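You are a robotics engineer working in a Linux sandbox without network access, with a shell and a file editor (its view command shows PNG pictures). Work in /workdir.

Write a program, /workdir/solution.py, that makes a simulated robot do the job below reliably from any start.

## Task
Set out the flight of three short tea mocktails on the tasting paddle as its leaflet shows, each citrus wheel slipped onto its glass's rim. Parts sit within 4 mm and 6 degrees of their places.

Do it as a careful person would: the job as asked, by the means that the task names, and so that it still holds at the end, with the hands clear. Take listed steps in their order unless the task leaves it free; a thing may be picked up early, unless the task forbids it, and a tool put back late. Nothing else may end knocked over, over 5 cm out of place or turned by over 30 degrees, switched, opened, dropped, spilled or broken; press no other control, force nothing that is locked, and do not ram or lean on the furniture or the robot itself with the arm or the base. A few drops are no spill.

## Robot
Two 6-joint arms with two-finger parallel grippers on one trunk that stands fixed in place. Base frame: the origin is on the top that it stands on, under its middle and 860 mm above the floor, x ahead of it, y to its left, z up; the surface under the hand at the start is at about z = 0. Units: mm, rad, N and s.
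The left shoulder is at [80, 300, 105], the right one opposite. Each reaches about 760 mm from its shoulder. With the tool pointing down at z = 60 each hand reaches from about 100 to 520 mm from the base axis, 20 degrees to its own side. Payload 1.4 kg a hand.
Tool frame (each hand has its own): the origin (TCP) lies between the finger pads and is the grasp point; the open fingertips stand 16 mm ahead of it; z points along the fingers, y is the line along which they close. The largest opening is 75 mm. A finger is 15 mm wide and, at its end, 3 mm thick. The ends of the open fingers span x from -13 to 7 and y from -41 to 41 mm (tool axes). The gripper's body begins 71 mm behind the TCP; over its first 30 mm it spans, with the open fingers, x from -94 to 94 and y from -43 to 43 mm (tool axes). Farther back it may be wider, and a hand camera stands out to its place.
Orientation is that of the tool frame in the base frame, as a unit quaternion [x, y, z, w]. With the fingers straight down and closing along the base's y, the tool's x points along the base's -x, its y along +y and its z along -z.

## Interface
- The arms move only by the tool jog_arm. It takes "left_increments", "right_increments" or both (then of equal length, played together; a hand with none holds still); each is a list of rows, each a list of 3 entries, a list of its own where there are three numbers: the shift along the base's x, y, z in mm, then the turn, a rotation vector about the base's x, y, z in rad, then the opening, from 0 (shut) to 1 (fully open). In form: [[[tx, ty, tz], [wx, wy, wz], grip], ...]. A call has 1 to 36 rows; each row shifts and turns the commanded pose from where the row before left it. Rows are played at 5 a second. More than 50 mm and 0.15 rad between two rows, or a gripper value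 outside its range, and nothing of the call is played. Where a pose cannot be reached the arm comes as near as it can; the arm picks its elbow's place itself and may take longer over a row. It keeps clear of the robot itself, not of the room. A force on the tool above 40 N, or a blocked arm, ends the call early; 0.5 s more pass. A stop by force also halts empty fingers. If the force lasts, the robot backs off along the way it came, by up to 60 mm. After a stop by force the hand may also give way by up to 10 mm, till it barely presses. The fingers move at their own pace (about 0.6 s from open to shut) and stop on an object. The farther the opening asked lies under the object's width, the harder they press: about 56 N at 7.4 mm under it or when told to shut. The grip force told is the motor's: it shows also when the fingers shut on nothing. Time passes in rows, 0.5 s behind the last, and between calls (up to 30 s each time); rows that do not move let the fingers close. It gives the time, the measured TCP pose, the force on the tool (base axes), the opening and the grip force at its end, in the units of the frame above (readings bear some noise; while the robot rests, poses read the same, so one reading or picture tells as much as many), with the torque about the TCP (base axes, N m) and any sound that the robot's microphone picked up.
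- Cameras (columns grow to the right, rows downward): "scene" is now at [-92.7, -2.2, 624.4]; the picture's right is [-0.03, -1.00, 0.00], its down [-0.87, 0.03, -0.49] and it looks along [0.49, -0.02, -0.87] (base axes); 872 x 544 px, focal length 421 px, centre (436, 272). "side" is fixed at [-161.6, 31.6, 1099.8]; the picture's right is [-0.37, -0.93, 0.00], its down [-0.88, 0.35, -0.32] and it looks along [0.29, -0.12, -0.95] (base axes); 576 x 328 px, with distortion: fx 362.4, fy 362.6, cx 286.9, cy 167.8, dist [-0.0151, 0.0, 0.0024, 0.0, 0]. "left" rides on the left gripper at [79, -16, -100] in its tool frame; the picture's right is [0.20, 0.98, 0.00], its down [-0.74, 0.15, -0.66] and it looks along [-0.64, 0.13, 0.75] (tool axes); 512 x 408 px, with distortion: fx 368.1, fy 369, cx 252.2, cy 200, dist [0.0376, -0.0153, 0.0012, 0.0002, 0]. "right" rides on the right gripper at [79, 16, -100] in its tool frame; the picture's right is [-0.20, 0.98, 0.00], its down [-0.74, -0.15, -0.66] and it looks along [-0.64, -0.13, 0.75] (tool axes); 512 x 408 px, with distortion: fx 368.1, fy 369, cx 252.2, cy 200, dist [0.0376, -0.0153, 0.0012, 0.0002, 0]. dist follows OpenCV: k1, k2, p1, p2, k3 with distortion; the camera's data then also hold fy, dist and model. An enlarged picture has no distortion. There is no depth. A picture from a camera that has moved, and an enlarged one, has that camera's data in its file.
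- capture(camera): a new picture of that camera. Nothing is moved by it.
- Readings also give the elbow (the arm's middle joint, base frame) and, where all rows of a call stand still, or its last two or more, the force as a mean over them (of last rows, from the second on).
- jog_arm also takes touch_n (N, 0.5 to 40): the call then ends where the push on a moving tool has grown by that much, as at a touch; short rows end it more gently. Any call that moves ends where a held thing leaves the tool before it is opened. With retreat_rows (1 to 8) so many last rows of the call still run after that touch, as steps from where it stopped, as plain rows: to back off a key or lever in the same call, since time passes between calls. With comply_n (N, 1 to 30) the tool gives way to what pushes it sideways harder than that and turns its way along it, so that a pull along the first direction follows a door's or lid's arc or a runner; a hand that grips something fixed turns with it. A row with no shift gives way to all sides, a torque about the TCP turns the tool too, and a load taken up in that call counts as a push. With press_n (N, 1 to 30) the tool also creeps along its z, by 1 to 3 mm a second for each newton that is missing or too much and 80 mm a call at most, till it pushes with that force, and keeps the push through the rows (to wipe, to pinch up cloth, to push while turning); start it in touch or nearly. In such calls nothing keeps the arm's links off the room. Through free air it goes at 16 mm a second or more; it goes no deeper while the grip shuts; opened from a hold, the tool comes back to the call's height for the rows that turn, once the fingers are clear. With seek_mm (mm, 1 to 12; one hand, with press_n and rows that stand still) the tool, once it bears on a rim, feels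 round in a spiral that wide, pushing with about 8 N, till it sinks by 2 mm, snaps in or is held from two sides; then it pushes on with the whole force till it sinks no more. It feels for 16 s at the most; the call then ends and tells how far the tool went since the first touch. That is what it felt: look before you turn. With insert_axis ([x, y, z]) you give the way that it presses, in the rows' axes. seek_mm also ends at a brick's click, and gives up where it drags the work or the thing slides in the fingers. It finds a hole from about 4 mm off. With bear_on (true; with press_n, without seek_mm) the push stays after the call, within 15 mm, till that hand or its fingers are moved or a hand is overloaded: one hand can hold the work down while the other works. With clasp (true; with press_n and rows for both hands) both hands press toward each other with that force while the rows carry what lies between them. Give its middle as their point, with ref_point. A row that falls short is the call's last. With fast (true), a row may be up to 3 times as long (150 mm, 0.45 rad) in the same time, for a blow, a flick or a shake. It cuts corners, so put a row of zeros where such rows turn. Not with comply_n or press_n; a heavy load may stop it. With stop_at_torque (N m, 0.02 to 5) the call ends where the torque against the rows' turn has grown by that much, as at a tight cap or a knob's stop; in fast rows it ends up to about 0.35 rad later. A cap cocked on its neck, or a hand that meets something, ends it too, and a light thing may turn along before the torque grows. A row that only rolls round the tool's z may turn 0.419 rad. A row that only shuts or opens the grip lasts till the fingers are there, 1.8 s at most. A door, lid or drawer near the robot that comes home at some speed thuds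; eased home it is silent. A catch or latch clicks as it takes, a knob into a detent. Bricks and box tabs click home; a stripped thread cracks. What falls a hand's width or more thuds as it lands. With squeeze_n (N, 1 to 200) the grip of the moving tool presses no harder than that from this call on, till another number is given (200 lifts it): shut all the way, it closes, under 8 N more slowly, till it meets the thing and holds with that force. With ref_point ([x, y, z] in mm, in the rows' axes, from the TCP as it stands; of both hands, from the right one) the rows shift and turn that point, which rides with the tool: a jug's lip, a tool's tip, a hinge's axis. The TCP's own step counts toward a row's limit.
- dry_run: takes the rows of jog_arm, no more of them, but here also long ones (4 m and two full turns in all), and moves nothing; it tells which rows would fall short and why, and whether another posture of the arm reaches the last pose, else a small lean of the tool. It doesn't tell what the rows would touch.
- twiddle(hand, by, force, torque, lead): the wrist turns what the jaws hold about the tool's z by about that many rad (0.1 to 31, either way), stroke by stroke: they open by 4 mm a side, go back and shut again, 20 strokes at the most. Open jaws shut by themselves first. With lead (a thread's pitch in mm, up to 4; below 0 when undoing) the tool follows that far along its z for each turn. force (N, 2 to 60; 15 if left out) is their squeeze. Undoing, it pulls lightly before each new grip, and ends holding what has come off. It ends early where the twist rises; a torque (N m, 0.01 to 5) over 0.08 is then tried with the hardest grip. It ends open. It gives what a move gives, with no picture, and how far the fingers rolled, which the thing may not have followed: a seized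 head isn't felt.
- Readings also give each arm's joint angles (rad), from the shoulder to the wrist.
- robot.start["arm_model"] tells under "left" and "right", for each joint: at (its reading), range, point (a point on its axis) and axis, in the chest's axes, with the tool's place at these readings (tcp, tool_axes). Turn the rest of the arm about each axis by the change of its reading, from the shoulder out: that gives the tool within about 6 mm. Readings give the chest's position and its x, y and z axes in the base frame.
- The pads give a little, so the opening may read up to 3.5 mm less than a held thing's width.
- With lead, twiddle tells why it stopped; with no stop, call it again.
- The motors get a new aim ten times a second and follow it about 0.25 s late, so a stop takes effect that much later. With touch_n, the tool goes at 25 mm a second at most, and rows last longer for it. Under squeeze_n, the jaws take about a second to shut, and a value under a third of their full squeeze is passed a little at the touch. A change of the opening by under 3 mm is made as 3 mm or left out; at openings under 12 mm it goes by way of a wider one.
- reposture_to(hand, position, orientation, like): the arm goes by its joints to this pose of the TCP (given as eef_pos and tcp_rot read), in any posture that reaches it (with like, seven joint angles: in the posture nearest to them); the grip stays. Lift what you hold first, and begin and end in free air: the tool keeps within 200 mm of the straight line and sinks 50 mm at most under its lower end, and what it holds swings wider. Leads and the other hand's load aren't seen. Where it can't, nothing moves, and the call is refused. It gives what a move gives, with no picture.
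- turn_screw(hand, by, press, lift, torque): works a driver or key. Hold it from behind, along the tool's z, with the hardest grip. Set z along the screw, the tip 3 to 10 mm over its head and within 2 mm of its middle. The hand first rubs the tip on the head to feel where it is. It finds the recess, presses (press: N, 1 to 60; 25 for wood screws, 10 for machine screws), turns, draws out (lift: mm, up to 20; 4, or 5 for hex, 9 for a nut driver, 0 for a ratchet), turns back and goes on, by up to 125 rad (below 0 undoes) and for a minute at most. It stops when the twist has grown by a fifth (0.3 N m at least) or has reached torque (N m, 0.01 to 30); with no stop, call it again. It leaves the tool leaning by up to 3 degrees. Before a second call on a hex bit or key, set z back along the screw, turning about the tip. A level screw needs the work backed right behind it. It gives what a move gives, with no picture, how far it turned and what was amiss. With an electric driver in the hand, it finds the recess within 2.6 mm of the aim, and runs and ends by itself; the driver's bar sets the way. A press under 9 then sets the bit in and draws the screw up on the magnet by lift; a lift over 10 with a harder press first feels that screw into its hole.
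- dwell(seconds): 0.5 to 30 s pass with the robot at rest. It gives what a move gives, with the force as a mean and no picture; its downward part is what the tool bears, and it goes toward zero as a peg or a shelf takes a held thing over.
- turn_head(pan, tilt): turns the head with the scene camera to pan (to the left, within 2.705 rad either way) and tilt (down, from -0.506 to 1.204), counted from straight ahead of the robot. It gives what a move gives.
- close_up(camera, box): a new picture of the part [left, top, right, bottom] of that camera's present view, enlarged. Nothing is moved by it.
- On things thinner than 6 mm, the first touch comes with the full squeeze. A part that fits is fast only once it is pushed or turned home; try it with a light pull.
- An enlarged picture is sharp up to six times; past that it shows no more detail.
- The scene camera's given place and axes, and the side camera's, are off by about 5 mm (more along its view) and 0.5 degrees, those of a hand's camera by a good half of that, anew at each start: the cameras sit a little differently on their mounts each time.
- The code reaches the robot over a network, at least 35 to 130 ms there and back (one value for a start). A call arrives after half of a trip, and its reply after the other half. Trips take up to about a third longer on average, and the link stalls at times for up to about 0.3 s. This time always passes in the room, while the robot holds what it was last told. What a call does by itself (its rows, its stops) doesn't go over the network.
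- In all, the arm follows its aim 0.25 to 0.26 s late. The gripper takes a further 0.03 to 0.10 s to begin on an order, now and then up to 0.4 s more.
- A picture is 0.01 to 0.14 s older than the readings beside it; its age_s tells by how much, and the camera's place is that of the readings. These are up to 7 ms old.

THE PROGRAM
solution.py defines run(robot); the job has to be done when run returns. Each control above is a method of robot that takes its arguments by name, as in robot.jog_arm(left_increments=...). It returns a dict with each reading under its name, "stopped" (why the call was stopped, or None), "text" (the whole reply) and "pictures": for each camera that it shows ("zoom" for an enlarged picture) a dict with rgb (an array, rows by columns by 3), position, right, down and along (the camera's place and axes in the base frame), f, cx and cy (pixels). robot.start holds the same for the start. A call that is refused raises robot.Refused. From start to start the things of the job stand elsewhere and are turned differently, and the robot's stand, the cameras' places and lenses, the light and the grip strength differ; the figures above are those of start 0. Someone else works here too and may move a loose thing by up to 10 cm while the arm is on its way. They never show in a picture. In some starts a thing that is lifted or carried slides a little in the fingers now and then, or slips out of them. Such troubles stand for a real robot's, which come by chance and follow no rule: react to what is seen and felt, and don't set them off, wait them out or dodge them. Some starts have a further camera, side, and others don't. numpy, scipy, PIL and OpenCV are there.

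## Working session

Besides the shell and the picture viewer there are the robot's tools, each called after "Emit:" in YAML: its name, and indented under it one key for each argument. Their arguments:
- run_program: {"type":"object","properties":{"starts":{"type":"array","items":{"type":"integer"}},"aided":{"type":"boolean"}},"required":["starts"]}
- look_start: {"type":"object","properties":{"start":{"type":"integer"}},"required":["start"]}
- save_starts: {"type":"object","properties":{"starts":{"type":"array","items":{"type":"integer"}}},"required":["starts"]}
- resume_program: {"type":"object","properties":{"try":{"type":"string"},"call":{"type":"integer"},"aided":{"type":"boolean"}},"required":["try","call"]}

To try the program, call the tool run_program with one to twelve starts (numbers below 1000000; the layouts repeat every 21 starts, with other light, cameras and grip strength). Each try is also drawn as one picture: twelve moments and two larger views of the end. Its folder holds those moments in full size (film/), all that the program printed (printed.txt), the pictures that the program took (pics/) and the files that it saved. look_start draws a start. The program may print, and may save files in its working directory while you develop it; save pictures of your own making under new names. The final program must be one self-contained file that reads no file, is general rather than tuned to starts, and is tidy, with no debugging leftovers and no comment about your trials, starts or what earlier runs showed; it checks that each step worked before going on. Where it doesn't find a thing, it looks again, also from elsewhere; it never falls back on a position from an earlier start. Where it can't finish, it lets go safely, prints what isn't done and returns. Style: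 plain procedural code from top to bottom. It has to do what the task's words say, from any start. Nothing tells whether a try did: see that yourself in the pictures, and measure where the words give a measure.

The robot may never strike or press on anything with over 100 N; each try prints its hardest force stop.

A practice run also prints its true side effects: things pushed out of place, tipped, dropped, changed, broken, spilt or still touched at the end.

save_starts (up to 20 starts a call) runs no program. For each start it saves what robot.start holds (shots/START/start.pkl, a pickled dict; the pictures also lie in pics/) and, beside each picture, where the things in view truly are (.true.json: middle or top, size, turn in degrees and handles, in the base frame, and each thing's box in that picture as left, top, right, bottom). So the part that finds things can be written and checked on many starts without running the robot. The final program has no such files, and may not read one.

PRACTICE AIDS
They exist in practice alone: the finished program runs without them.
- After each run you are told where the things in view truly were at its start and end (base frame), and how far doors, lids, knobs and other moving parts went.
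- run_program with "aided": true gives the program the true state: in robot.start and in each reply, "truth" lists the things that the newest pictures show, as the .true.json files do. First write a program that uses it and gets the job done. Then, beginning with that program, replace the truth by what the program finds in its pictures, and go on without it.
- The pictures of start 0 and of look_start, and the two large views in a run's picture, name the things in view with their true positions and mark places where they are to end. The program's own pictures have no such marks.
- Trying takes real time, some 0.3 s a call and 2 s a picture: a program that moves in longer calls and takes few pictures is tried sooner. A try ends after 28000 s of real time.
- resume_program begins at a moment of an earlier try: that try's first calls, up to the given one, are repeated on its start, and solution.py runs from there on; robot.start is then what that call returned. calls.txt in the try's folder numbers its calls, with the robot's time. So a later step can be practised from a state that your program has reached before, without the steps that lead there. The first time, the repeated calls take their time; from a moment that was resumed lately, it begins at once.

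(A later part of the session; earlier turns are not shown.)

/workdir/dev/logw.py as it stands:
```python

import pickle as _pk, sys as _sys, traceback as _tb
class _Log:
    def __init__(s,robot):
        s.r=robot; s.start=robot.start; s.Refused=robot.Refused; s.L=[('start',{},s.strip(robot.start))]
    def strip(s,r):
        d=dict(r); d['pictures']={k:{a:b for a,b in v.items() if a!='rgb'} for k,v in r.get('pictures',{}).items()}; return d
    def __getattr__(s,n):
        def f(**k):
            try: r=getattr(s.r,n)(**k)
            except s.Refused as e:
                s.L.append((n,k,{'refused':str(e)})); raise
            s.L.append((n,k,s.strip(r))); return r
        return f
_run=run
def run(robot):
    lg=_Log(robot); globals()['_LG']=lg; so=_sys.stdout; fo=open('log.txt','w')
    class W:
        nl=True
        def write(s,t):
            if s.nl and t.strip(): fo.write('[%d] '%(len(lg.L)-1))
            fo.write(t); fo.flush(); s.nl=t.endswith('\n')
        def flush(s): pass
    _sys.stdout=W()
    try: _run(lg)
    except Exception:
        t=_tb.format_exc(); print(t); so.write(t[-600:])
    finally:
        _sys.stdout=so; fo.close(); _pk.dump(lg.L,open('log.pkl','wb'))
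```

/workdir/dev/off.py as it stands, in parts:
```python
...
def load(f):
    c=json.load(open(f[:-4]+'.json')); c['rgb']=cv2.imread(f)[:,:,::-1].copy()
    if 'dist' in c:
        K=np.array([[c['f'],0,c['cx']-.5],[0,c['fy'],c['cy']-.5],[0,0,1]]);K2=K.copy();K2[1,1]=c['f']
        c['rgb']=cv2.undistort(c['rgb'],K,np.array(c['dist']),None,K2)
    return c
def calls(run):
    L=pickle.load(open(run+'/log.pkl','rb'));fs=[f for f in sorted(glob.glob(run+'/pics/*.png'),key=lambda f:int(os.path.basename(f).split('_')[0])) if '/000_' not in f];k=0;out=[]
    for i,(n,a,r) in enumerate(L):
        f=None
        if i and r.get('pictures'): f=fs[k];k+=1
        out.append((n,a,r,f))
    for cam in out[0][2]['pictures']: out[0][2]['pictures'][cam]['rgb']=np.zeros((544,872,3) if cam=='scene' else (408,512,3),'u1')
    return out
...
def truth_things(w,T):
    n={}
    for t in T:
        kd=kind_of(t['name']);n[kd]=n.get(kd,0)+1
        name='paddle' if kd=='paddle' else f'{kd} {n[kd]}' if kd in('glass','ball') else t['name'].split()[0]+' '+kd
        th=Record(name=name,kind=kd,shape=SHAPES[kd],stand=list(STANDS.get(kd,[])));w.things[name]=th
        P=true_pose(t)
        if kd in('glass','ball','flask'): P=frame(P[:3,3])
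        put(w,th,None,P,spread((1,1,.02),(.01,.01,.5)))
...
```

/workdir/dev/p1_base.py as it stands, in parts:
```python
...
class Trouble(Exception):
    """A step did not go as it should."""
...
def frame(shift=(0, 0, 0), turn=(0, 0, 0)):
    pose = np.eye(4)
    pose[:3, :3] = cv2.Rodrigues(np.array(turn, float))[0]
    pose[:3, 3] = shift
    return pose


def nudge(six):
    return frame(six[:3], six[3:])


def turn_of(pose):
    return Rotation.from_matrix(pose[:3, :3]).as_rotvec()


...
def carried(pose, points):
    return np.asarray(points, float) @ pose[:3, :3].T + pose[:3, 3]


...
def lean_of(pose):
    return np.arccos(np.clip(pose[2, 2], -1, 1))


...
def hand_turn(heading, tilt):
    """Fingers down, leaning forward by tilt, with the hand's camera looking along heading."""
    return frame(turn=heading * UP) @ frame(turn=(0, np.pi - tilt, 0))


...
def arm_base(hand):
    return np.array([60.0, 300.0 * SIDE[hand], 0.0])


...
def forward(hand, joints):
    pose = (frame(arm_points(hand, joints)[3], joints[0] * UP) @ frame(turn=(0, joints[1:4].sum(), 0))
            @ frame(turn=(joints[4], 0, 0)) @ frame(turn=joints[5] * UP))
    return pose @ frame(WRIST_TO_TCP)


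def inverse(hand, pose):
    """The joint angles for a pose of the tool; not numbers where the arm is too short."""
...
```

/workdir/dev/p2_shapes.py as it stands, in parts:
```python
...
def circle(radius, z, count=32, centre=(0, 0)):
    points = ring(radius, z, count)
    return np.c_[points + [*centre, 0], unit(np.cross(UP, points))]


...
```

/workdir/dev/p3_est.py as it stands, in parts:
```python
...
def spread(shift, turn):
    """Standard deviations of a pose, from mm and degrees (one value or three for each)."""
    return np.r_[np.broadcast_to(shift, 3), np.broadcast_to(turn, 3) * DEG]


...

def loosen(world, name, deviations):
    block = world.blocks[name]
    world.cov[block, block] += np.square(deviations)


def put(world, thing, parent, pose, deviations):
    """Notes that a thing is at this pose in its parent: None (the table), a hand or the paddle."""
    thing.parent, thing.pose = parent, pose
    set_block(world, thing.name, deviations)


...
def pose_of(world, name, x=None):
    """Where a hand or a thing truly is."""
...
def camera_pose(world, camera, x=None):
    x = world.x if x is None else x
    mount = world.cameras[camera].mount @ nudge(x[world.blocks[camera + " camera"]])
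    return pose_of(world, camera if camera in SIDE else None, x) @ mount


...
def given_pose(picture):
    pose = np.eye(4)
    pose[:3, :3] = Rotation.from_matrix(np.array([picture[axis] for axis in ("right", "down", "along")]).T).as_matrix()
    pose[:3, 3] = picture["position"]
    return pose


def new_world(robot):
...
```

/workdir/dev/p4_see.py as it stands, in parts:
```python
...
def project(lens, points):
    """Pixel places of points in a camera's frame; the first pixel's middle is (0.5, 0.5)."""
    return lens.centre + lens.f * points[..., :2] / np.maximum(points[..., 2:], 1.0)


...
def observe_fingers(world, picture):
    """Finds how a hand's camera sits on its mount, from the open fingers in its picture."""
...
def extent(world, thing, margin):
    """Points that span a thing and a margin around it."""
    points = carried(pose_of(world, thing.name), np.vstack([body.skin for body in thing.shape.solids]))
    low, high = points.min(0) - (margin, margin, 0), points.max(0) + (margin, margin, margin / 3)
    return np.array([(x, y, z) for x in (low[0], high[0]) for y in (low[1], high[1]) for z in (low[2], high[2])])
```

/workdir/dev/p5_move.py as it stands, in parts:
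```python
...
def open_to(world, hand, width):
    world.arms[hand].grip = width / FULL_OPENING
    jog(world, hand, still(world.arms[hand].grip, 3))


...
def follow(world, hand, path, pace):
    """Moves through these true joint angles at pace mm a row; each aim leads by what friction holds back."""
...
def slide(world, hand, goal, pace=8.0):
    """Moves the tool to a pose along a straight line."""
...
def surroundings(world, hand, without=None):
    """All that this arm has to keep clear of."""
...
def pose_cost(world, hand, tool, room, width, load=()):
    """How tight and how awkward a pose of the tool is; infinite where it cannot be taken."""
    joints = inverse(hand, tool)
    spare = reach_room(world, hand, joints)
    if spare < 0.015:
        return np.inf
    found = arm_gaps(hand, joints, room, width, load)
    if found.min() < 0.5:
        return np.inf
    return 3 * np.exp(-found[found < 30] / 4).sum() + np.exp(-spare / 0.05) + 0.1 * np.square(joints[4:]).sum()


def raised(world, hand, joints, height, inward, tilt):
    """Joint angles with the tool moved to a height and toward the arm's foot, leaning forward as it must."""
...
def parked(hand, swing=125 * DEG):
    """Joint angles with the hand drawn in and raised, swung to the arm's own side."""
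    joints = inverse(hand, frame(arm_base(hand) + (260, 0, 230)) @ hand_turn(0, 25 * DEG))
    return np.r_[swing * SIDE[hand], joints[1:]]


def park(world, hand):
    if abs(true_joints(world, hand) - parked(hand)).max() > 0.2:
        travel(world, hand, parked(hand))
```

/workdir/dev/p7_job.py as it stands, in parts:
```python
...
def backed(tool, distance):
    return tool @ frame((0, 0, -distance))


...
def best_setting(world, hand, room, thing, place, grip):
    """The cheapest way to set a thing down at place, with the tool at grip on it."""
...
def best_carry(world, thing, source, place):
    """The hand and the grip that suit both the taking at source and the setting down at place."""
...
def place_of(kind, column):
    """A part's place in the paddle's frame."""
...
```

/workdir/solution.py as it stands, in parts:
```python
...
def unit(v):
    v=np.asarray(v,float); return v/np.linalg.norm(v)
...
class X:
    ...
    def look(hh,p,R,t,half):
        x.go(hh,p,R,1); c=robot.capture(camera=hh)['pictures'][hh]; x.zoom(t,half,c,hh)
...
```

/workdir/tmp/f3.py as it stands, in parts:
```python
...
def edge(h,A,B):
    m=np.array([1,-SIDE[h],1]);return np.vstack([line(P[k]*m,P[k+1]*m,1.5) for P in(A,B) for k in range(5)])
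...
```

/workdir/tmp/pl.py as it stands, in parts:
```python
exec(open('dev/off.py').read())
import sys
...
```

```bash
cd /workdir; python3 - <<'E'
s=open('dev/p3_est.py').read()
s=s.replace('''def loosen(world, name, deviations):
    block = world.blocks[name]
    world.cov[block, block] += np.square(deviations)
''','''def loosen(world, name, deviations, about=np.eye(4)):
    """Adds uncertainty to a block; for a pose, along and about the axes of a frame within it."""
    turn, block = about[:3, :3], world.blocks[name]
    effects = np.block([[turn, np.cross(about[:3, 3], turn.T).T], [0 * turn, turn]]) * deviations
    world.cov[np.ix_(block, block)] += effects @ effects.T
''')
open('dev/p3_est.py','w').write(s)
s=open('dev/p5_move.py').read()
s=s.replace('''    return 3 * np.exp(-found[found < 30] / 4).sum() + np.exp(-spare / 0.05) + 0.1 * np.square(joints[4:]).sum()
''','''    slant = np.arccos(-tool[2, 2]) - 10 * DEG
    return (3 * np.exp(-found[found < 30] / 4).sum() + np.exp(-spare / 0.05)
            + 0.1 * np.square(joints[4:]).sum() + 1.2 * slant ** 2)
''')
open('dev/p5_move.py','w').write(s)
s=open('dev/off.py').read()
s=s.replace("        kd=kind_of(t['name']);n[kd]=n.get(kd,0)+1\n","        kd=kind_of(t['name']);n[kd]=n.get(kd,0)+1\n        if kd not in SHAPES: continue\n")
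open('dev/off.py','w').write(s)
E
cat > dev/p8_run.py <<'E'
# ---------------------------------------------------------------- taking and setting down

SLIP = spread((1.2, 0.3, 1.2), (0.6, 2.5, 0.8))
FINGERTIP = (0, 0, 15)


def grip_on(world, thing):
    """The pose of the tool in the frame of the thing that it holds."""
    return inv(pose_of(world, thing.name)) @ pose_of(world, thing.parent)


def take(world, thing, plan):
    how, hand = HANDLING[thing.kind], plan.hand

    def grasp(distance):
        return backed(pose_of(world, thing.name) @ plan.turn @ plan.grip, distance)

    open_to(world, hand, how.before)
    travel(world, hand, inverse(hand, grasp(STAND_OFF)))
    loosen(world, thing.name, spread((1.5, 1.5, 0), (0, 0, 1)))
    for distance in (20, 0):
        if not look(world, hand, [thing], extent(world, thing, 20)):
            raise Trouble(f"the {thing.name} is not where it was")
        steer(world, hand, grasp(distance), FINGERTIP, 0.8)
    shut(world, hand, how.squeeze)
    if not -4 < world.arms[hand].width - how.width < 3:
        raise Trouble(f"the fingers did not close on the {thing.name}")
    world.fixtures += [(pose_of(world, thing.name), body) for body in thing.stand]
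    thing.stand = []
    put(world, thing, hand, inv(plan.grip), spread(0.1, 0.1))
    loosen(world, thing.name, SLIP, plan.grip)
    slide(world, hand, frame(how.lift * UP) @ pose_of(world, hand), 5.0)


def look_at_work(world, hand, thing, marks):
    """Looks at a thing and at the marks around it, from the hand and from above."""
    seen = look(world, hand, marks + [thing], extent(world, thing, 45))
    return seen + look(world, "scene", marks + [thing], extent(world, thing, 70))


def set_down(world, thing, place):
    how, hand, paddle = HANDLING[thing.kind], thing.parent, world.things["paddle"]
    marks = [paddle]
    look(world, hand, [thing], extent(world, thing, 15))
    plan = best_setting(world, hand, surroundings(world, hand), thing, pose_of(world, "paddle") @ place, grip_on(world, thing))
    if plan.cost == np.inf:
        raise Trouble(f"no way to set the {thing.name} down")

    def tool_at(rise):
        return frame(rise * UP) @ pose_of(world, "paddle") @ place @ plan.setting @ grip_on(world, thing)

    def offset():
        return (inv(pose_of(world, "paddle") @ place) @ pose_of(world, thing.name))[:3, 3]

    def origin():
        return inv(grip_on(world, thing))[:3, 3]

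    travel(world, hand, inverse(hand, tool_at(how.entry + HOVER)))
    loosen(world, thing.name, SLIP, grip_on(world, thing))
    for attempt in range(6):
        look_at_work(world, hand, thing, marks)
        if attempt and norm(offset()[:2]) < 0.7:
            break
        steer(world, hand, tool_at(how.entry + 4), origin(), 0.4)
    for attempt in range(2):
        slide(world, hand, frame(-pose_of(world, "paddle")[:3, :3] @ offset()) @ pose_of(world, hand), 3.0)
        print('  down', offset())
        if offset()[2] < 1.0:
            break
    loosen(world, thing.name, SLIP, grip_on(world, thing))
    look_at_work(world, hand, thing, marks)
    print('  seat', offset())
    open_to(world, hand, how.after)
    put(world, thing, "paddle", place @ frame(-51 * UP * (thing.kind == "ball")), spread(2, 2))
    slide(world, hand, backed(pose_of(world, hand), 30), 6.0)
    look_at_work(world, hand, thing, marks)
    print('  left', world.x[world.blocks[thing.name]] / spread(1, 1))


def calibrate(world, hand):
    """Learns the arm's errors by looking at the paddle from several sides."""
    paddle = world.things["paddle"]
    middle = pose_of(world, "paddle")[:3, 3]
    toward = unit((middle - arm_base(hand)) * (1, 1, 0))
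    bearing = np.arctan2(toward[1], toward[0])
    for short, swing, tilt in ((70, 0, 15), (110, 50, 15), (110, -50, 15)):
        heading = bearing + swing * DEG
        tool = frame(middle - short * toward + 150 * UP) @ hand_turn(heading, tilt * DEG)
        travel(world, hand, raised(world, hand, inverse(hand, tool), 150, 0, 0))
        picture = take_picture(world, hand)
        observe_fingers(world, picture)
        observe(world, picture, paddle)


STEPS = [("flask", ("red", "yellow", "green")), ("glass", None), ("ball", None),
         ("wheel", ("orange", "lemon", "lime")), ("card", ("red", "yellow", "green"))]


def run(robot):
    world = new_world(robot)
    survey(world)
    for hand in SIDE:
        calibrate(world, hand)
        park(world, hand)
    for kind, colours in STEPS:
        if kind not in ONLY: continue
        waiting = [thing for thing in world.things.values() if thing.kind == kind]
        middle = np.mean([pose_of(world, thing.name)[:3, 3] for thing in waiting], 0)
        for column in sorted(range(3), key=lambda k: -norm((pose_of(world, "paddle") @ place_of(kind, k))[:3, 3] - middle)):
            place = place_of(kind, column)
            choice = [world.things[f"{colours[column]} {kind}"]] if colours else [thing for thing in waiting if thing.parent is None]
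            plans = [(best_carry(world, thing, pose_of(world, thing.name), pose_of(world, "paddle") @ place), thing) for thing in choice]
            plan, thing = min(plans, key=lambda pair: pair[0].cost)
            print('==', thing.name, column, plan.hand, round(plan.cost, 1), 'tilt', round(np.arccos(-(plan.turn @ plan.grip)[2, 2]) / DEG))
            park(world, "left" if plan.hand == "right" else "right")
            take(world, thing, plan)
            set_down(world, thing, place)
    for hand in SIDE:
        park(world, hand)
    take_picture(world, "scene", extent(world, world.things["paddle"], 30))
E
cat > dev/p6_find.py <<'E'
# ---------------------------------------------------------------- finding things

STANDS = {"card": [box((-40, 40), (-16, 16), (-6, 11))],
          "wheel": [box((-1.5, 1.5), (-29, 29), (-27.5, 2)), box((-28, 28), (-29, 29), (-27.5, -23.5))]}


def survey(world):
    world.robot.turn_head(pan=0.0, tilt=1.07)
    for hand in SIDE:
        follow(world, hand, [parked(hand, 0), parked(hand)], 28.0)
    reply = world.robot.capture(camera="scene")
    world.cameras["scene"].mount = given_pose(reply["pictures"]["scene"])
    truth_things(world, reply["truth"])
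    for low, high in ((-580, -150), (-215, 215), (150, 580)):
        points = [(x, y, z) for x in (10, 490) for y in (low, high) for z in (0, 60)]
        picture = take_picture(world, "scene", points)
        for thing in world.things.values():
            observe(world, picture, thing)


E
cat > dev/dbg.py <<'E'

# ---- dev hooks
np.set_printoptions(suppress=True,linewidth=220,precision=1)
def kind_of(name): return name.split()[-1]
def true_pose(t):
    k=kind_of(t['name']);T=frame(t['centre'],t['yaw']*DEG*UP)
    return T@frame({'paddle':(-30,0,-9),'flask':(0,0,-48.5),'glass':(0,0,-45),'card':(0,0,-20),'wheel':(0,0,-0.3)}.get(k,(0,0,0)))
def truth_things(w,T):
    n={}
    for t in T:
        kd=kind_of(t['name']);n[kd]=n.get(kd,0)+1
        if kd not in SHAPES: continue
        name='paddle' if kd=='paddle' else f'{kd} {n[kd]}' if kd in('glass','ball') else t['name'].split()[0]+' '+kd
        th=Record(name=name,kind=kd,shape=SHAPES[kd],stand=list(STANDS.get(kd,[])));w.things[name]=th
        P=true_pose(t)
        if kd in('glass','ball','flask'): P=frame(P[:3,3])
        put(w,th,None,P,spread((3,3,.02),(.01,.01,1)))
_FITS=[];_fit=fit_outline;_obs=observe;_steer=steer;_travel=travel;_shut=shut;_last=[None];_NP=[0];_tp=take_picture
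def fit_outline(*a):
    _last[0]=_fit(*a);return _last[0]
def take_picture(*a):
    p=_tp(*a);p.call=len(_LG.L)-1;p.truth=_LG.L[-1][2].get('truth');return p
def observe(world,picture,thing):
    rel=lambda: inv(camera_pose(world,picture.camera))@pose_of(world,thing.name)
    r0=rel();ok=_obs(world,picture,thing);f=_last[0]
    if f is not None:
        _FITS.append((picture.call,thing.name,ok,project(picture,carried(r0@nudge(f.change),f.edge[:,:3])).astype('f4')))
        s=''
        T=[t for t in picture.truth or [] if kind_of(t['name'])==thing.kind]
        if T:
            c=carried(pose_of(world,thing.name),{'paddle':(30,0,9),'flask':(0,0,48.5),'glass':(0,0,45),'card':(0,0,20)}.get(thing.kind,(0,0,0)))
            t=min(T,key=lambda t:norm(c-t['centre']));s='err %s tilt %s/%.1f'%(c-t['centre'],t['tilt'],lean_of(pose_of(world,thing.name))/DEG)
        print('   ',picture.camera[0],thing.name,'' if ok else 'NO','%.2f/%d'%(f.support,f.count),f.change/spread(1,1),s)
    else: print('   ',picture.camera[0],thing.name,'hidden')
    return ok
def steer(world,*a,**k):
    n=len(_LG.L);r=_steer(world,*a,**k);print('  steer %.1f in %d'%(r,len(_LG.L)-n));return r
def travel(world,hand,goal):
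    _travel(world,hand,goal);print('  travel',hand,pose_of(world,hand)[:3,3],'miss',pose_of(world,hand)[:3,3]-forward(hand,goal)[:3,3])
def shut(world,hand,squeeze):
    _shut(world,hand,squeeze);print('  shut',world.arms[hand].width,_LG.L[-1][2][hand+'_grasp_force'])
E
cat > dev/build.sh <<'E'
#!/bin/bash
# build.sh [extra python line]: dev build of solution.py
cd /workdir; cat dev/p[0-9]_*.py dev/dbg.py > solution.py; echo "$1" >> solution.py; cat dev/logw.py >> solution.py; python3 -m py_compile solution.py && echo built
E
chmod +x dev/build.sh; sed -i "s/_pk.dump(lg.L,open('log.pkl','wb'))/_pk.dump(lg.L,open('log.pkl','wb')); _pk.dump(globals().get('_FITS'),open('fits.pkl','wb'))/" dev/logw.py
dev/build.sh "ONLY=('flask','glass','ball','wheel','card')"; export OMP_NUM_THREADS=1 OPENBLAS_NUM_THREADS=1; python3 tmp/pl.py 13 14 15 16 > tmp/p1.txt & python3 tmp/pl.py 17 18 19 > tmp/p2.txt; wait; cat tmp/p1.txt tmp/p2.txt; grep -l rail shots/*/pics/*.true.json
```

```text
built
13 r10/0+0 r10/0+0 r15/0+1 | l20/0+0 l10/0+1 l10/0+1 | ? l15/1+19 l15/1+19 | r20/2+5 r10/2+5 r0/2+5 | l41/3+6 r34/1+7 r27/1+11 | 25s
14 r10/0+0 r10/0+0 r10/0+0 | l41/2+2 l20/0+0 l10/0+0 | r15/1+19 r15/1+19 l15/1+19 | r10/2+5 r10/1+5 r10/1+5 | r10/1+23 r10/2+20 X[440.  22.] | 27s
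15 l10/1+0 r20/0+0 r10/0+0 | l10/0+0 l20/0+0 l10/0+0 | l15/1+19 l15/1+19 l15/1+19 | r40/3+6 l20/1+5 r10/1+5 | l41/3+7 r41/3+6 r27/1+11 | 28s
16 r10/0+0 r10/0+0 r10/0+0 | r27/0+1 r15/1+1 l10/0+1 | r15/2+19 r15/1+19 l15/1+19 | r10/2+5 r10/2+5 r0/2+5 | l41/3+6 r34/2+8 r27/1+11 | 37s
17 r20/0+0 r10/0+0 r10/0+0 | r10/0+0 l10/0+1 l10/0+1 | l15/1+19 l15/1+19 l15/1+19 | r20/2+5 r10/2+5 r10/2+5 | l41/3+6 r34/1+7 r27/1+11 | 28s
18 r41/1+2 r20/0+0 l10/1+0 | l10/0+0 l10/0+1 l10/0+0 | r15/1+19 l15/1+19 l15/1+19 | r40/4+6 l20/1+5 r10/1+5 | l20/1+12 l41/2+7 r27/1+11 | 30s
19 r41/2+2 r20/1+0 r10/0+0 | l10/0+0 l10/0+1 l10/0+0 | l15/1+19 l15/1+19 l15/1+19 | r40/3+6 l20/1+5 l20/1+5 | l20/2+12 l41/3+7 r27/1+11 | 39s
shots/13/pics/000_left.true.json
shots/13/pics/000_right.true.json
shots/13/pics/000_scene.true.json
shots/13/pics/000_side.true.json
```

Emit:
run_program:
  starts: [0]
  aided: true

```text
start 0: the program ran to its end; ended at 246 s after 87 calls; force stops 0; side effects: none; picture: runs/008_start0/film.png
truly, at the start (base frame, mm): tasting paddle middle [332.0, -9.0, 9.0], turned -92.0 degrees; small tulip glass middle [400.0, 229.0, 45.0], turned -12.0 degrees; ice ball middle [319.0, 243.0, 15.0], turned 102.0 degrees; orange wheel middle [335.0, -280.0, 27.0], turned -88.0 degrees; red mocktail flask middle [66.0, -104.0, 49.0], turned 22.0 degrees; red name card middle [460.0, 15.0, 26.0], turned -90.0 degrees; small tulip glass middle [317.0, 351.0, 45.0], turned -83.0 degrees; ice ball middle [382.0, 454.0, 15.0], turned -25.0 degrees; lemon wheel middle [219.0, -285.0, 27.0], turned -88.0 degrees; yellow mocktail flask middle [268.0, -449.0, 49.0], turned 3.0 degrees; yellow name card middle [459.0, -61.0, 26.0], turned -90.0 degrees; small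 tulip glass middle [398.0, 318.0, 45.0], turned -80.0 degrees; ice ball middle [107.0, 103.0, 15.0], turned 100.0 degrees; lime wheel middle [277.0, -283.0, 27.0], turned -88.0 degrees; green mocktail flask middle [446.0, -297.0, 49.0], turned 177.0 degrees; green name card middle [460.0, 91.0, 26.0], turned -90.0 degrees
truly, at the end (base frame, mm): tasting paddle middle [332.0, -9.0, 9.0], turned -92.0 degrees; small tulip glass middle [400.0, 229.0, 45.0], turned -12.0 degrees; ice ball middle [319.0, 243.0, 15.0], turned 102.0 degrees; orange wheel middle [335.0, -280.0, 27.0], turned -88.0 degrees; red mocktail flask middle [385.0, 120.0, 57.0], turned 4.0 degrees; red name card middle [460.0, 15.0, 26.0], turned -90.0 degrees; small tulip glass middle [317.0, 351.0, 45.0], turned -83.0 degrees; ice ball middle [382.0, 454.0, 15.0], turned -25.0 degrees; lemon wheel middle [219.0, -285.0, 27.0], turned -88.0 degrees; yellow mocktail flask middle [267.0, -449.0, 49.0], turned 2.0 degrees; yellow name card middle [459.0, -61.0, 26.0], turned -90.0 degrees; small tulip glass middle [398.0, 318.0, 45.0], turned -80.0 degrees; ice ball middle [107.0, 103.0, 15.0], turned 100.0 degrees; lime wheel middle [277.0, -283.0, 27.0], turned -88.0 degrees; green mocktail flask middle [446.0, -297.0, 49.0], turned 177.0 degrees; green name card middle [460.0, 91.0, 26.0], turned -90.0 degrees
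Traceback (most recent call last):
  File "solution.py", line 1195, in run
    try: _run(lg)
         ~~~~^^^^
  File "solution.py", line 1124, in run
    take(world, thing, plan)
    ~~~~^^^^^^^^^^^^^^^^^^^^
  File "solution.py", line 1031, in take
    raise Trouble(f"the {thing.name} is not where it was")
<run_path>.Trouble: the yellow flask is not where it was
```

```bash
cd /workdir; cat > dev/ov.py <<'E'
"ov.py run cols width call... : overlays of the fits on the pictures of those calls -> tmp/a.png"
import sys,pickle,glob,cv2,numpy as np,os
run=glob.glob('/workdir/runs/%s*'%sys.argv[1])[0];cols=int(sys.argv[2]);W=int(sys.argv[3])
F=pickle.load(open(run+'/fits.pkl','rb'));L=pickle.load(open(run+'/log.pkl','rb'))
fs=[f for f in sorted(glob.glob(run+'/pics/*.png'),key=lambda f:int(os.path.basename(f).split('_')[0])) if '/000_' not in f]
idx=[i for i,l in enumerate(L) if i and l[2].get('pictures')];M=dict(zip(idx,fs));ims=[]
for a in sys.argv[4:]:
    c=int(a.rstrip('n'));im=cv2.imread(M[c]);s=W/im.shape[1];im=cv2.resize(im,None,fx=s,fy=s,interpolation=cv2.INTER_CUBIC if s>1 else cv2.INTER_AREA)
    for call,name,ok,px in F:
        if call==c and not a.endswith('n'):
            for u in px*s-.5: cv2.circle(im,(int(u[0]*16),int(u[1]*16)),12,(0,255,0) if ok else (255,0,255),-1,16,4)
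    cv2.putText(im,str(c),(4,16),0,.6,(255,255,255),2);ims.append(im)
h=max(i.shape[0] for i in ims);ims=[cv2.copyMakeBorder(i,0,h-i.shape[0],0,max(0,W-i.shape[1]),0)[:,:W] for i in ims]
while len(ims)%cols: ims.append(ims[0]*0)
cv2.imwrite('/workdir/tmp/a.png',np.vstack([np.hstack(ims[i:i+cols]) for i in range(0,len(ims),cols)]))
E
cut -c1-130 runs/008_start0/log.txt | grep -v hidden | head -120
```

```text
    s paddle  0.36/275 [ 1.8 -1.6 11.6  0.3 -0.2  0.4] err [-0.1 -0.1  0. ] tilt 0/0.0
    s orange wheel  0.44/90 [ 0.4  1.1  0.6 -0.  -0.1 -0.1] err [ 0.7 -0.1 -0.3] tilt 0/0.0
    s red flask  0.52/97 [-0.5 -2.   0.7  0.1  0.1  0. ] err [-0.  -1.5  0. ] tilt 0/0.0
    s red card  0.45/56 [-0.7  0.7 -0.1  0.   0.  -0.2] err [ 0.5  0.5 -0. ] tilt 0/0.0
    s lemon wheel  0.43/91 [ 0.6  0.8  0.2 -0.  -0.   0.2] err [ 0.6 -0.5 -0.3] tilt 0/0.0
    s yellow flask  0.43/107 [ 0.5  0.5 -0.2 -0.  -0.   0. ] err [ 0.2  0.5 -0. ] tilt 0/0.0
    s yellow card  0.48/65 [-0.3 -1.5 -0.2 -0.  -0.  -0.4] err [-1.4  0.3 -0. ] tilt 0/0.0
    s lime wheel  0.41/91 [-0.2  0.5  0.  -0.  -0.   0.3] err [ 0.4  0.2 -0.3] tilt 0/0.0
    s green flask  0.49/107 [-0.3  1.7 -0.1  0.  -0.   0. ] err [-0.4  1.6 -0. ] tilt 0/0.0
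    s green card  0.58/40 [-0.8 -0.3  0.  -0.   0.  -0.1] err [-0.2  0.7 -0. ] tilt 0/0.0
    s paddle  0.35/414 [ 0.  -0.1  0.2  0.   0.   0. ] err [-0.2  0.   0. ] tilt 0/0.0
    s glass 1  0.35/144 [0.1 1.3 0.1 0.  0.  0. ] err [0.2 1.2 0. ] tilt 0/0.0
    s ball 1  0.84/40 [-1.4  0.4 -0.  -0.  -0.   0. ] err [-1.1  0.4 -0. ] tilt 0/0.0
    s orange wheel  0.44/91 [ 0.  -0.   0.  -0.  -0.   0.1] err [ 0.5 -0.5 -0.3] tilt 0/0.0
    s red flask  0.49/97 [-0.1  0.1  0.1  0.   0.   0. ] err [-0.1 -1.5  0. ] tilt 0/0.0
    s red card  0.41/56 [-0.   0.2 -0.  -0.   0.  -0. ] err [ 1.2 -0.2 -0. ] tilt 0/0.0
    s glass 2  0.36/144 [-3.1 -1.  -0.1 -0.   0.   0.1] err [-2.4 -0.9 -0. ] tilt 0/0.0
    s lemon wheel  0.40/91 [ 0.  -0.1  0.  -0.  -0.   0. ] err [ 0.6 -0.8 -0.3] tilt 0/0.0
    s yellow card  0.43/65 [-0.1  0.1 -0.  -0.  -0.   0. ] err [-0.9 -0.3 -0. ] tilt 0/0.0
    s glass 3  0.34/148 [-1.6 -0.4 -0.   0.   0.   0. ] err [-1.4 -0.4 -0. ] tilt 0/0.0
    s ball 3  0.58/40 [ 0.1 -0.5  0.2  0.   0.   0. ] err [ 0.2 -0.4  0. ] tilt 0/0.0
    s lime wheel  0.42/91 [-0.  -0.   0.  -0.  -0.   0.1] err [ 0.4  0.  -0.3] tilt 0/0.0
    s green flask  0.44/107 [-0.  -0.1 -0.  -0.  -0.  -0. ] err [-0.4  1.1 -0. ] tilt 0/0.0
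    s green card  0.39/65 [ 0.1 -0.1 -0.1 -0.  -0.   0.4] err [ 0.4  0.2 -0. ] tilt 0/0.0
    s paddle  0.36/394 [ 0.  -0.1  0.1  0.   0.  -0. ] err [ 0.3 -0.1  0. ] tilt 0/0.0
    s glass 1  0.37/144 [-0. -0.  0.  0.  0.  0.] err [1.2 1.  0. ] tilt 0/0.0
    s ball 1  0.85/40 [-0.  0.  0.  0.  0.  0.] err [-0.3  0.4 -0. ] tilt 0/0.0
    s red flask  0.49/29 [0.  0.1 0.  0.  0.  0. ] err [ 0.1 -0.9  0. ] tilt 0/0.0
    s red card  0.31/56 [-0.  -0.1 -0.  -0.   0.  -0.2] err [ 1.6 -0.3 -0. ] tilt 0/0.0
    s glass 2  0.41/143 [ 0.  -0.1  0.   0.   0.   0. ] err [-2.2 -1.  -0. ] tilt 0/0.0
    s ball 2  0.78/40 [-0.5  0.2  0.   0.   0.   0. ] err [-0.4  0.2 -0. ] tilt 0/0.0
    s yellow card  0.36/65 [ 0. -0. -0. -0. -0. -0.] err [-0.7 -0.4 -0. ] tilt 0/0.0
    s glass 3  0.35/148 [-0.  -0.   0.1  0.   0.   0. ] err [-1.3 -0.5 -0. ] tilt 0/0.0
    s ball 3  0.68/40 [-0.1 -0.   0.1  0.   0.   0. ] err [ 0.1 -0.4  0. ] tilt 0/0.0
    s green card  0.49/65 [ 0.  -0.  -0.  -0.   0.  -0.2] err [ 0.4  0.2 -0. ] tilt 0/0.0
[9]   travel left [283.5  71.  151.3] miss [-0.9  0.1  1.3]
    l paddle  0.38/305 [-3.1  0.1  0.5 -0.6 -0.   0.5] err [ 0.4 -0.1  0. ] tilt 0/0.0
[11]   travel left [257.4 102.9 149. ] miss [ 0.9  3.4 -1. ]
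    l paddle  0.37/217 [-0.6  1.  -0.3  0.1  0.1 -0. ] err [ 0.5 -0.   0. ] tilt 0/0.0
[13]   travel left [255.7  99.1 150.2] miss [-0.7 -0.4  0.2]
    l paddle  0.37/259 [ 0.7 -2.2 -0.7 -0.4 -0.1 -0.2] err [0.6 0.  0. ] tilt 0/0.0
[16]   travel left [-88.2 512.2 230.2] miss [ 0.9 -0.8  0.2]
[18]   travel right [287.7 -29.1 149.4] miss [-0.5  3.2 -0.6]
    r paddle  0.30/319 [-21.6   1.7  13.7   1.7   3.2   0.9] err [0.5 0.  0. ] tilt 0/0.0
[20]   travel right [264.  -66.3 149.7] miss [ 1.7 -3.6 -0.3]
    r paddle  0.34/271 [-4.4 -0.1  3.8  0.3  0.8  0.4] err [0.4 0.  0. ] tilt 0/0.0
[22]   travel right [262.7 -61.3 150.2] miss [0.4 1.4 0.2]
    r paddle  0.29/189 [ 0.9 -0.7 -1.1 -0.1 -0.2 -0. ] err [0.3 0.1 0. ] tilt 0/0.0
[25]   travel right [ -90.3 -513.9  232.5] miss [-1.2 -0.9  2.5]
[25] == red flask 0 left 1.4 tilt 0
[28]   travel left [  63.3 -101.8   87.8] miss [-2.5  2.5 -1.7]
    l red flask  0.45/101 [ 0.5  0.4  6.4 -0.8  0.3 -0. ] err [0.8 0.8 0. ] tilt 0/0.0
[34]   steer 1.9 in 5
    l red flask  0.50/101 [-2.  -0.7  1.1 -0.1  0.3 -0.1] err [0.4 0.7 0. ] tilt 0/0.0
[40]   steer 2.7 in 5
[41]   shut 36.9 26.9
    l red flask  0.49/87 [-1.8 -0.1  2.4 -0.4  0.1 -0. ] err [-0.6  1.4  1.6] tilt 0/1.0
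[45]   travel left [389.2 119.5  73.7] miss [1.9 1.5 2. ]
    l paddle  0.35/79 [-1.4 -4.2 -3.4 -0.7  0.6 -0.4] err [ 0.7 -0.2 -0. ] tilt 0/0.0
    l red flask  0.41/88 [ 0.7 -0.2 -0.2 -0.1 -0.2  0. ] err [ 2.7 -2.3 -2.7] tilt 2/1.5
    s paddle  0.41/174 [-0.  -0.  -0.1 -0.   0.   0. ] err [ 0.6 -0.2 -0. ] tilt 0/0.0
    s red flask NO 0.20/71 [-0.2  0.  -0.   0.   0.   0. ] err [ 2.6 -2.2 -2.7] tilt 2/1.5
[52]   steer 4.2 in 5
    l paddle  0.38/74 [-0.7 -2.9 -1.2 -0.4  0.3 -0.2] err [ 0.6 -0.3 -0. ] tilt 0/0.0
    l red flask  0.42/87 [ 0. -0. -0.  0.  0. -0.] err [ 3.3 -2.5 -2.7] tilt 1/0.5
    s paddle  0.45/173 [-0.  -0.1  0.  -0.   0.  -0. ] err [ 0.6 -0.3 -0. ] tilt 0/0.0
    s red flask NO 0.19/68 [-0.3  0.1  0.3 -0.   0.   0. ] err [ 3.2 -2.5 -2.7] tilt 1/0.5
[59]   steer 2.2 in 5
    l paddle  0.25/74 [-0.3 -0.7 -0.6 -0.2  0.1  0. ] err [ 0.6 -0.3 -0. ] tilt 0/0.0
    l red flask  0.38/87 [ 0.  -0.  -0.1 -0.   0.   0. ] err [ 3.5 -2.4 -3.3] tilt 1/0.3
    s paddle  0.45/175 [-0. -0. -0. -0.  0. -0.] err [ 0.6 -0.3 -0. ] tilt 0/0.0
    s red flask NO 0.17/71 [-0.  0.  0. -0. -0. -0.] err [ 3.4 -2.4 -3.3] tilt 1/0.3
[66]   steer 4.0 in 5
    l paddle  0.34/68 [ 0.5 -1.8 -0.9 -0.2  0.1 -0.2] err [ 0.6 -0.3 -0. ] tilt 0/0.0
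    l red flask  0.39/87 [-0. -0. -0. -0.  0. -0.] err [ 3.2 -2.9 -2.6] tilt 1/0.7
    s paddle  0.48/165 [-0. -0. -0. -0.  0. -0.] err [ 0.6 -0.3 -0. ] tilt 0/0.0
    s red flask NO 0.16/70 [-0.3  0.1  0.2 -0.1  0.1  0. ] err [ 3.2 -2.9 -2.6] tilt 1/0.7
[73]   steer 1.5 in 5
    l paddle  0.38/78 [ 0.   0.8 -1.2  0.1  0.1  0. ] err [ 0.6 -0.3 -0. ] tilt 0/0.0
    l red flask  0.42/87 [-0. -0. -0. -0.  0. -0.] err [ 2.3 -0.9 -1.5] tilt 1/0.4
    s paddle  0.47/172 [ 0. -0.  0. -0. -0. -0.] err [ 0.6 -0.3 -0. ] tilt 0/0.0
    s red flask NO 0.14/69 [-0.   0.  -0.1 -0.  -0.1 -0. ] err [ 2.3 -0.9 -1.5] tilt 1/0.4
[76]   down [ 1.8 -0.4 -0.9]
    l paddle  0.33/68 [ 0.  -2.1 -0.6 -0.3  0.2 -0.2] err [ 0.6 -0.3 -0. ] tilt 0/0.0
    l red flask  0.44/67 [-1.4  0.7  0.7  0.5  0.1  0. ] err [ 2.  -1.8 -2.2] tilt 1/0.8
    s paddle  0.48/164 [ 0. -0. -0. -0.  0. -0.] err [ 0.6 -0.3 -0. ] tilt 0/0.0
    s red flask NO 0.19/51 [-0.1 -0.  -0.1 -0.   0.1 -0. ] err [ 2.  -1.8 -2.2] tilt 1/0.8
[78]   seat [0.3 0.6 0.3]
    l paddle  0.33/80 [ 0.3 -0.  -0.8 -0.   0.  -0.1] err [ 0.6 -0.3 -0. ] tilt 0/0.0
    l red flask  0.50/82 [ 0.1  1.   0.8 -0.  -0.1 -0. ] err [ 2.  -1.2 -1.7] tilt 0/0.1
    s paddle  0.50/172 [-0. -0.  0. -0.  0.  0.] err [ 0.6 -0.3 -0. ] tilt 0/0.0
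    s red flask  0.27/76 [-0.1 -0.2  0.6  0.4 -0.1 -0.1] err [ 1.6 -1.  -1.1] tilt 0/0.4
[82]   left [-0.   0.8  1.4  0.4 -0.2 -0.1]
[82] == yellow flask 1 right 4.9 tilt 48
[84]   travel left [-88.1 512.8 228.2] miss [ 1.  -0.2 -1.8]
[86]   travel right [ 242.2 -426.1   70.5] miss [-1.8 -0.7 -4.1]
    r yellow flask NO 0.12/107 [ 2.8 -4.   1.9 -0.2 -0.4 -0.2] err [ 0.7 -0.  -0. ] tilt 0/0.0
[87] Traceback (most recent call last):
  File "solution.py", line 1195, in run
    try: _run(lg)
         ~~~~^^^^
  File "solution.py", line 1124, in run
    take(world, thing, plan)
    ~~~~^^^^^^^^^^^^^^^^^^^^
  File "solution.py", line 1031, in take
    raise Trouble(f"the {thing.name} is not where it was")
<run_path>.Trouble: the yellow flask is not where it was
```

```bash
cd /workdir; python3 dev/ov.py 008 3 600 29 35 43 46 47 87; cat > dev/mv.py <<'E'
exec(open('/workdir/dev/off.py').read())
run=glob.glob('/workdir/runs/%s*'%sys.argv[1])[0];L=pickle.load(open(run+'/log.pkl','rb'));a0,a1=map(int,sys.argv[2:4])
np.set_printoptions(precision=1)
P=lambda r,h:frame(r[h+'_eef_pos'],Rotation.from_quat(r[h+'_tcp_rot']).as_rotvec())
cmd={h:P(L[0][2],h) for h in SIDE};last=L[0][2]
for i,(n,a,r) in enumerate(L):
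    if n!='jog_arm': continue
    for h in SIDE:
        if h+'_increments' in a:
            c0=inverse(h,cmd[h])
            for s,t,g in a[h+'_increments']:
                cmd[h]=frame(cmd[h][:3,3]+s,t)@frame(turn=turn_of(cmd[h]))
            c1=inverse(h,cmd[h]);q0=inverse(h,P(last,h));q1=inverse(h,P(r,h))
            if a0<=i<=a1: print(i,h[0],len(a[h+'_increments']),'dcmd',(c1-c0)*1e3,'dq',(q1-q0)*1e3,'lag',(c1-q1)*1e3,'dp',P(r,h)[:3,3]-P(last,h)[:3,3],r['stopped'] or '')
    last=r
E
python3 dev/mv.py 008 28 76
```

```text
28 l 23 dcmd [-1302.2   300.9   -84.5    11.2     1.5  -425.6] dq [-1305.8   304.7   -78.8    21.3    -1.9  -434.9] lag [ 1.9  1.9 -8.6 -3.6 -4.3 -4. ] dp [-347.6 -317.9  -88.5] 
30 l 5 dcmd [  5.1  -9.4  78.4 -85.8 -31.5  -0.8] dq [  5.   -6.4  71.  -82.4 -28.4  -1.1] lag [ 2.  -1.1 -1.2 -6.9 -7.4 -3.7] dp [  7.   -1.8 -16.9] 
31 l 3 dcmd [-11.8   0.1   2.2   0.    0.    0. ] dq [-10.5  -2.7   6.6  -3.9  -0.   -0.5] lag [ 0.6  1.6 -5.6 -3.  -7.3 -3.1] dp [-4.3  0.5 -0.6] 
32 l 3 dcmd [ 6.4  0.2 -0.2  0.  -0.  -0. ] dq [ 4.8  1.6 -2.4  2.8 -0.5  0.8] lag [ 2.2  0.2 -3.3 -5.8 -6.8 -4. ] dp [2.  0.2 0. ] 
33 l 3 dcmd [-6.7  0.6 -8.9  0.   0.   0. ] dq [-6.3 -1.3 -3.1 -4.3 -1.9 -0.4] lag [ 1.8  2.1 -9.2 -1.4 -5.  -3.6] dp [-2.  -1.9  1.1] 
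34 l 3 dcmd [ 6.7 -1.2 14.8 -0.1 -0.1  0. ] dq [ 4.8 -1.2 11.9 -3.  -2.   0.9] lag [ 3.7  2.1 -6.3  1.5 -3.  -4.4] dp [ 2.   2.4 -2.5] 
36 l 5 dcmd [  0.7  18.2  56.4 -68.9  32.3  -0.9] dq [  2.8  12.8  53.4 -62.1  23.7  -3.2] lag [ 1.6  7.5 -3.3 -5.4  5.5 -2.1] dp [ -2.8  -0.8 -17.4] 
37 l 3 dcmd [  2.1   3.6 -11.2   0.   -0.   -0. ] dq [ -1.3   6.7 -11.   -0.   -0.9   0.7] lag [ 5.   4.3 -3.4 -5.3  6.5 -2.8] dp [ 0.  -2.6  0. ] 
38 l 3 dcmd [  2.9 -11.   15.8   0.   -0.    0. ] dq [ 6.7 -0.6 10.7  0.7  1.3  0.9] lag [ 1.2 -6.   1.7 -6.   5.1 -3.7] dp [ 2.1  3.1 -2.2] 
39 l 3 dcmd [ -7.1  -1.7 -11.7  -0.   -0.    0. ] dq [-7.  -7.5 -3.9 -5.2  0.2 -1.2] lag [ 1.1 -0.2 -6.2 -0.8  4.9 -2.4] dp [-2.5 -2.8  3.7] 
40 l 3 dcmd [ 8.2 10.5 13.8 -0.1 -0.1  0. ] dq [ 7.5  5.6  9.6 -0.6  0.3  1.7] lag [ 1.8  4.7 -2.  -0.3  4.5 -4.1] dp [ 2.6  2.9 -4.4] 
41 l 6 dcmd [0. 0. 0. 0. 0. 0.] dq [-0.7 -2.   4.7 -4.2  2.5 -0.7] lag [ 2.5  6.7 -6.7  3.8  2.1 -3.4] dp [-0.7  0.1 -0.3] 
42 l 5 dcmd [  0.  -14.6 -45.4  58.    0.    0. ] dq [ -0.3  -7.6 -37.9  49.3  -1.   -0.2] lag [  2.7  -0.3 -14.2  12.5   3.1  -3.2] dp [-0.1  1.2 12.5] 
44 l 36 dcmd [ 929.2  -57.8    0.8  -12.1  -27.6 1247.1] dq [ 933.6  -70.1   -1.5  -14.3  -26.  1236.1] lag [ -1.6  11.9 -12.   14.7   1.5   7.7] dp [321.5 222.6  23.7] 
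45 l 3 dcmd [  0.   58.6 -59.4  61.4   0.1   0. ] dq [ -0.7  61.4 -63.3  67.9  -1.3   1.2] lag [-0.9  9.1 -8.   8.2  2.8  6.6] dp [-1.8  1.  -5.7] 
48 l 4 dcmd [-10.4  14.2  40.8 -35.1  17.7  -0.3] dq [ -9.6  17.9  38.6 -25.7  17.4   0.7] lag [-1.7  5.3 -5.9 -1.2  3.1  5.6] dp [ -6.8  -3.6 -15.5] 
49 l 3 dcmd [  7.9 -13.5 -17.3  16.3 -26.8 -15. ] dq [  4.7  -4.5 -18.1   8.2 -17.7  -3.6] lag [ 1.4 -3.6 -5.1  6.9 -5.9 -5.9] dp [4.7 2.6 5.7] 
50 l 3 dcmd [-7.3 11.5  9.6  0.   0.   0. ] dq [-6.7  3.1 11.   0.9 -2.6  1.5] lag [ 0.8  4.7 -6.6  6.  -3.3 -7.4] dp [-3.7 -0.2 -3.3] 
51 l 3 dcmd [  6.    1.1 -18.6  -0.1   0.   -0.1] dq [  5.5   1.  -20.6   0.6   1.7   1.1] lag [ 1.3  4.8 -4.5  5.3 -5.  -8.6] dp [ 5.3 -0.9  3.9] 
52 l 3 dcmd [-6.4  0.4 17.1  0.1  0.   0. ] dq [-2.9 -1.2 22.3 -0.7  0.7 -0.5] lag [-2.1  6.4 -9.7  6.1 -5.6 -8. ] dp [-5.4  1.6 -4.2] 
55 l 3 dcmd [ -1.   -8.9 -11.9  -0.2  -0.    0. ] dq [ -1.7   0.7 -19.5   2.8  -1.7   0.3] lag [-1.4 -3.1 -2.1  3.1 -3.9 -8.3] dp [ 3.6 -2.4  3.9] 
56 l 3 dcmd [-0.2  8.8 18.3  0.1 -0.   0. ] dq [-2.5 -0.1 24.4 -1.4 -0.8 -2.6] lag [ 0.9  5.8 -8.2  4.7 -3.2 -5.7] dp [-5.6  2.1 -5. ] 
57 l 4 dcmd [  6.3  -0.1 -20.9  -0.2   0.1  -0.1] dq [  7.7   1.5 -18.4  -0.1   2.1  -0.4] lag [ -0.5   4.1 -10.8   4.6  -5.2  -5.4] dp [ 5.3 -0.1  3.2] 
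58 l 3 dcmd [-7.5 -9.8 13.2  0.1  0.   0. ] dq [-7.5 -2.1  5.   1.5 -1.   0.8] lag [-0.6 -3.5 -2.6  3.1 -4.2 -6.1] dp [-2.6 -1.5 -0.2] 
59 l 3 dcmd [ 7.6  9.5 -9.6  0.   0.  -0.1] dq [ 7.9  3.6 -8.8  0.9  1.  -0.3] lag [-0.9  2.4 -3.3  2.2 -5.2 -5.8] dp [3.  1.5 0.6] 
62 l 3 dcmd [-7.3 -9.4 16.4  0.1  0.  -0. ] dq [-7.  -2.6 14.4 -1.2 -1.6  1.2] lag [-1.1 -4.5 -1.4  3.5 -3.6 -7. ] dp [-4.  -0.4 -2.1] 
63 l 3 dcmd [  6.9   0.  -13.2  -0.1   0.   -0. ] dq [ 5.2 -2.8 -6.3 -1.5  1.6 -1.1] lag [ 0.5 -1.6 -8.3  5.  -5.2 -6. ] dp [2.6 0.4 2.2] 
64 l 3 dcmd [-5.2  9.5 10.3  0.1  0.   0. ] dq [-3.2  2.6  5.9  0.2 -2.  -1.4] lag [-1.4  5.3 -3.9  4.9 -3.1 -4.6] dp [-1.9  0.  -2.1] 
65 l 3 dcmd [  5.1  -8.9 -11.8  -0.2   0.   -0. ] dq [  3.2   0.2 -18.4   4.1  -1.3  -0.6] lag [ 0.5 -3.8  2.7  0.6 -1.8 -4. ] dp [ 3.9 -0.6  3.9] 
66 l 3 dcmd [-6.7 10.7 16.5  0.2  0.  -0. ] dq [-6.9 -1.  23.3 -3.8  0.3  1.3] lag [ 0.8  7.9 -4.1  4.6 -2.1 -5.3] dp [-5.6  0.2 -4.6] 
69 l 3 dcmd [  4.9   1.3 -15.6  -0.1   0.   -0. ] dq [  5.    2.6 -14.1   0.8   1.6   0.7] lag [ 0.6  6.6 -5.5  3.7 -3.6 -6. ] dp [ 3.7 -0.2  2. ] 
70 l 3 dcmd [-6.8 -8.8 12.5  0.   0.   0. ] dq [-4.5 -1.5  4.7  0.7  0.9  1.8] lag [-1.7 -0.7  2.3  3.  -4.5 -7.8] dp [-2.  -0.9 -0.4] 
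71 l 3 dcmd [ 6.4  9.2 -9.2  0.   0.  -0. ] dq [ 3.3  8.  -9.8  4.2 -1.5 -3. ] lag [ 1.3  0.4  3.  -1.2 -3.  -4.8] dp [ 1.7  0.6 -0.6] 
72 l 3 dcmd [ -5.3 -11.7  10.7   0.   -0.    0. ] dq [-3.7 -3.4  7.4 -2.   0.5  0.7] lag [-0.3 -7.9  6.3  0.9 -3.5 -5.5] dp [-1.8 -0.6 -0.4] 
73 l 3 dcmd [  6.8  -2.  -10.5  -0.1   0.   -0. ] dq [ 4.5 -5.3 -2.6 -1.9 -2.3 -1.8] lag [ 2.  -4.7 -1.6  2.6 -1.2 -3.8] dp [2.1 1.1 2.3] 
76 l 9 dcmd [ -5.6  16.   66.8 -80.8   0.   -1.6] dq [ -5.2   3.3  68.  -78.    2.5   1.2] lag [ 1.6  8.  -2.7 -0.1 -3.7 -6.5] dp [ -0.6  -2.3 -18.7] 
```

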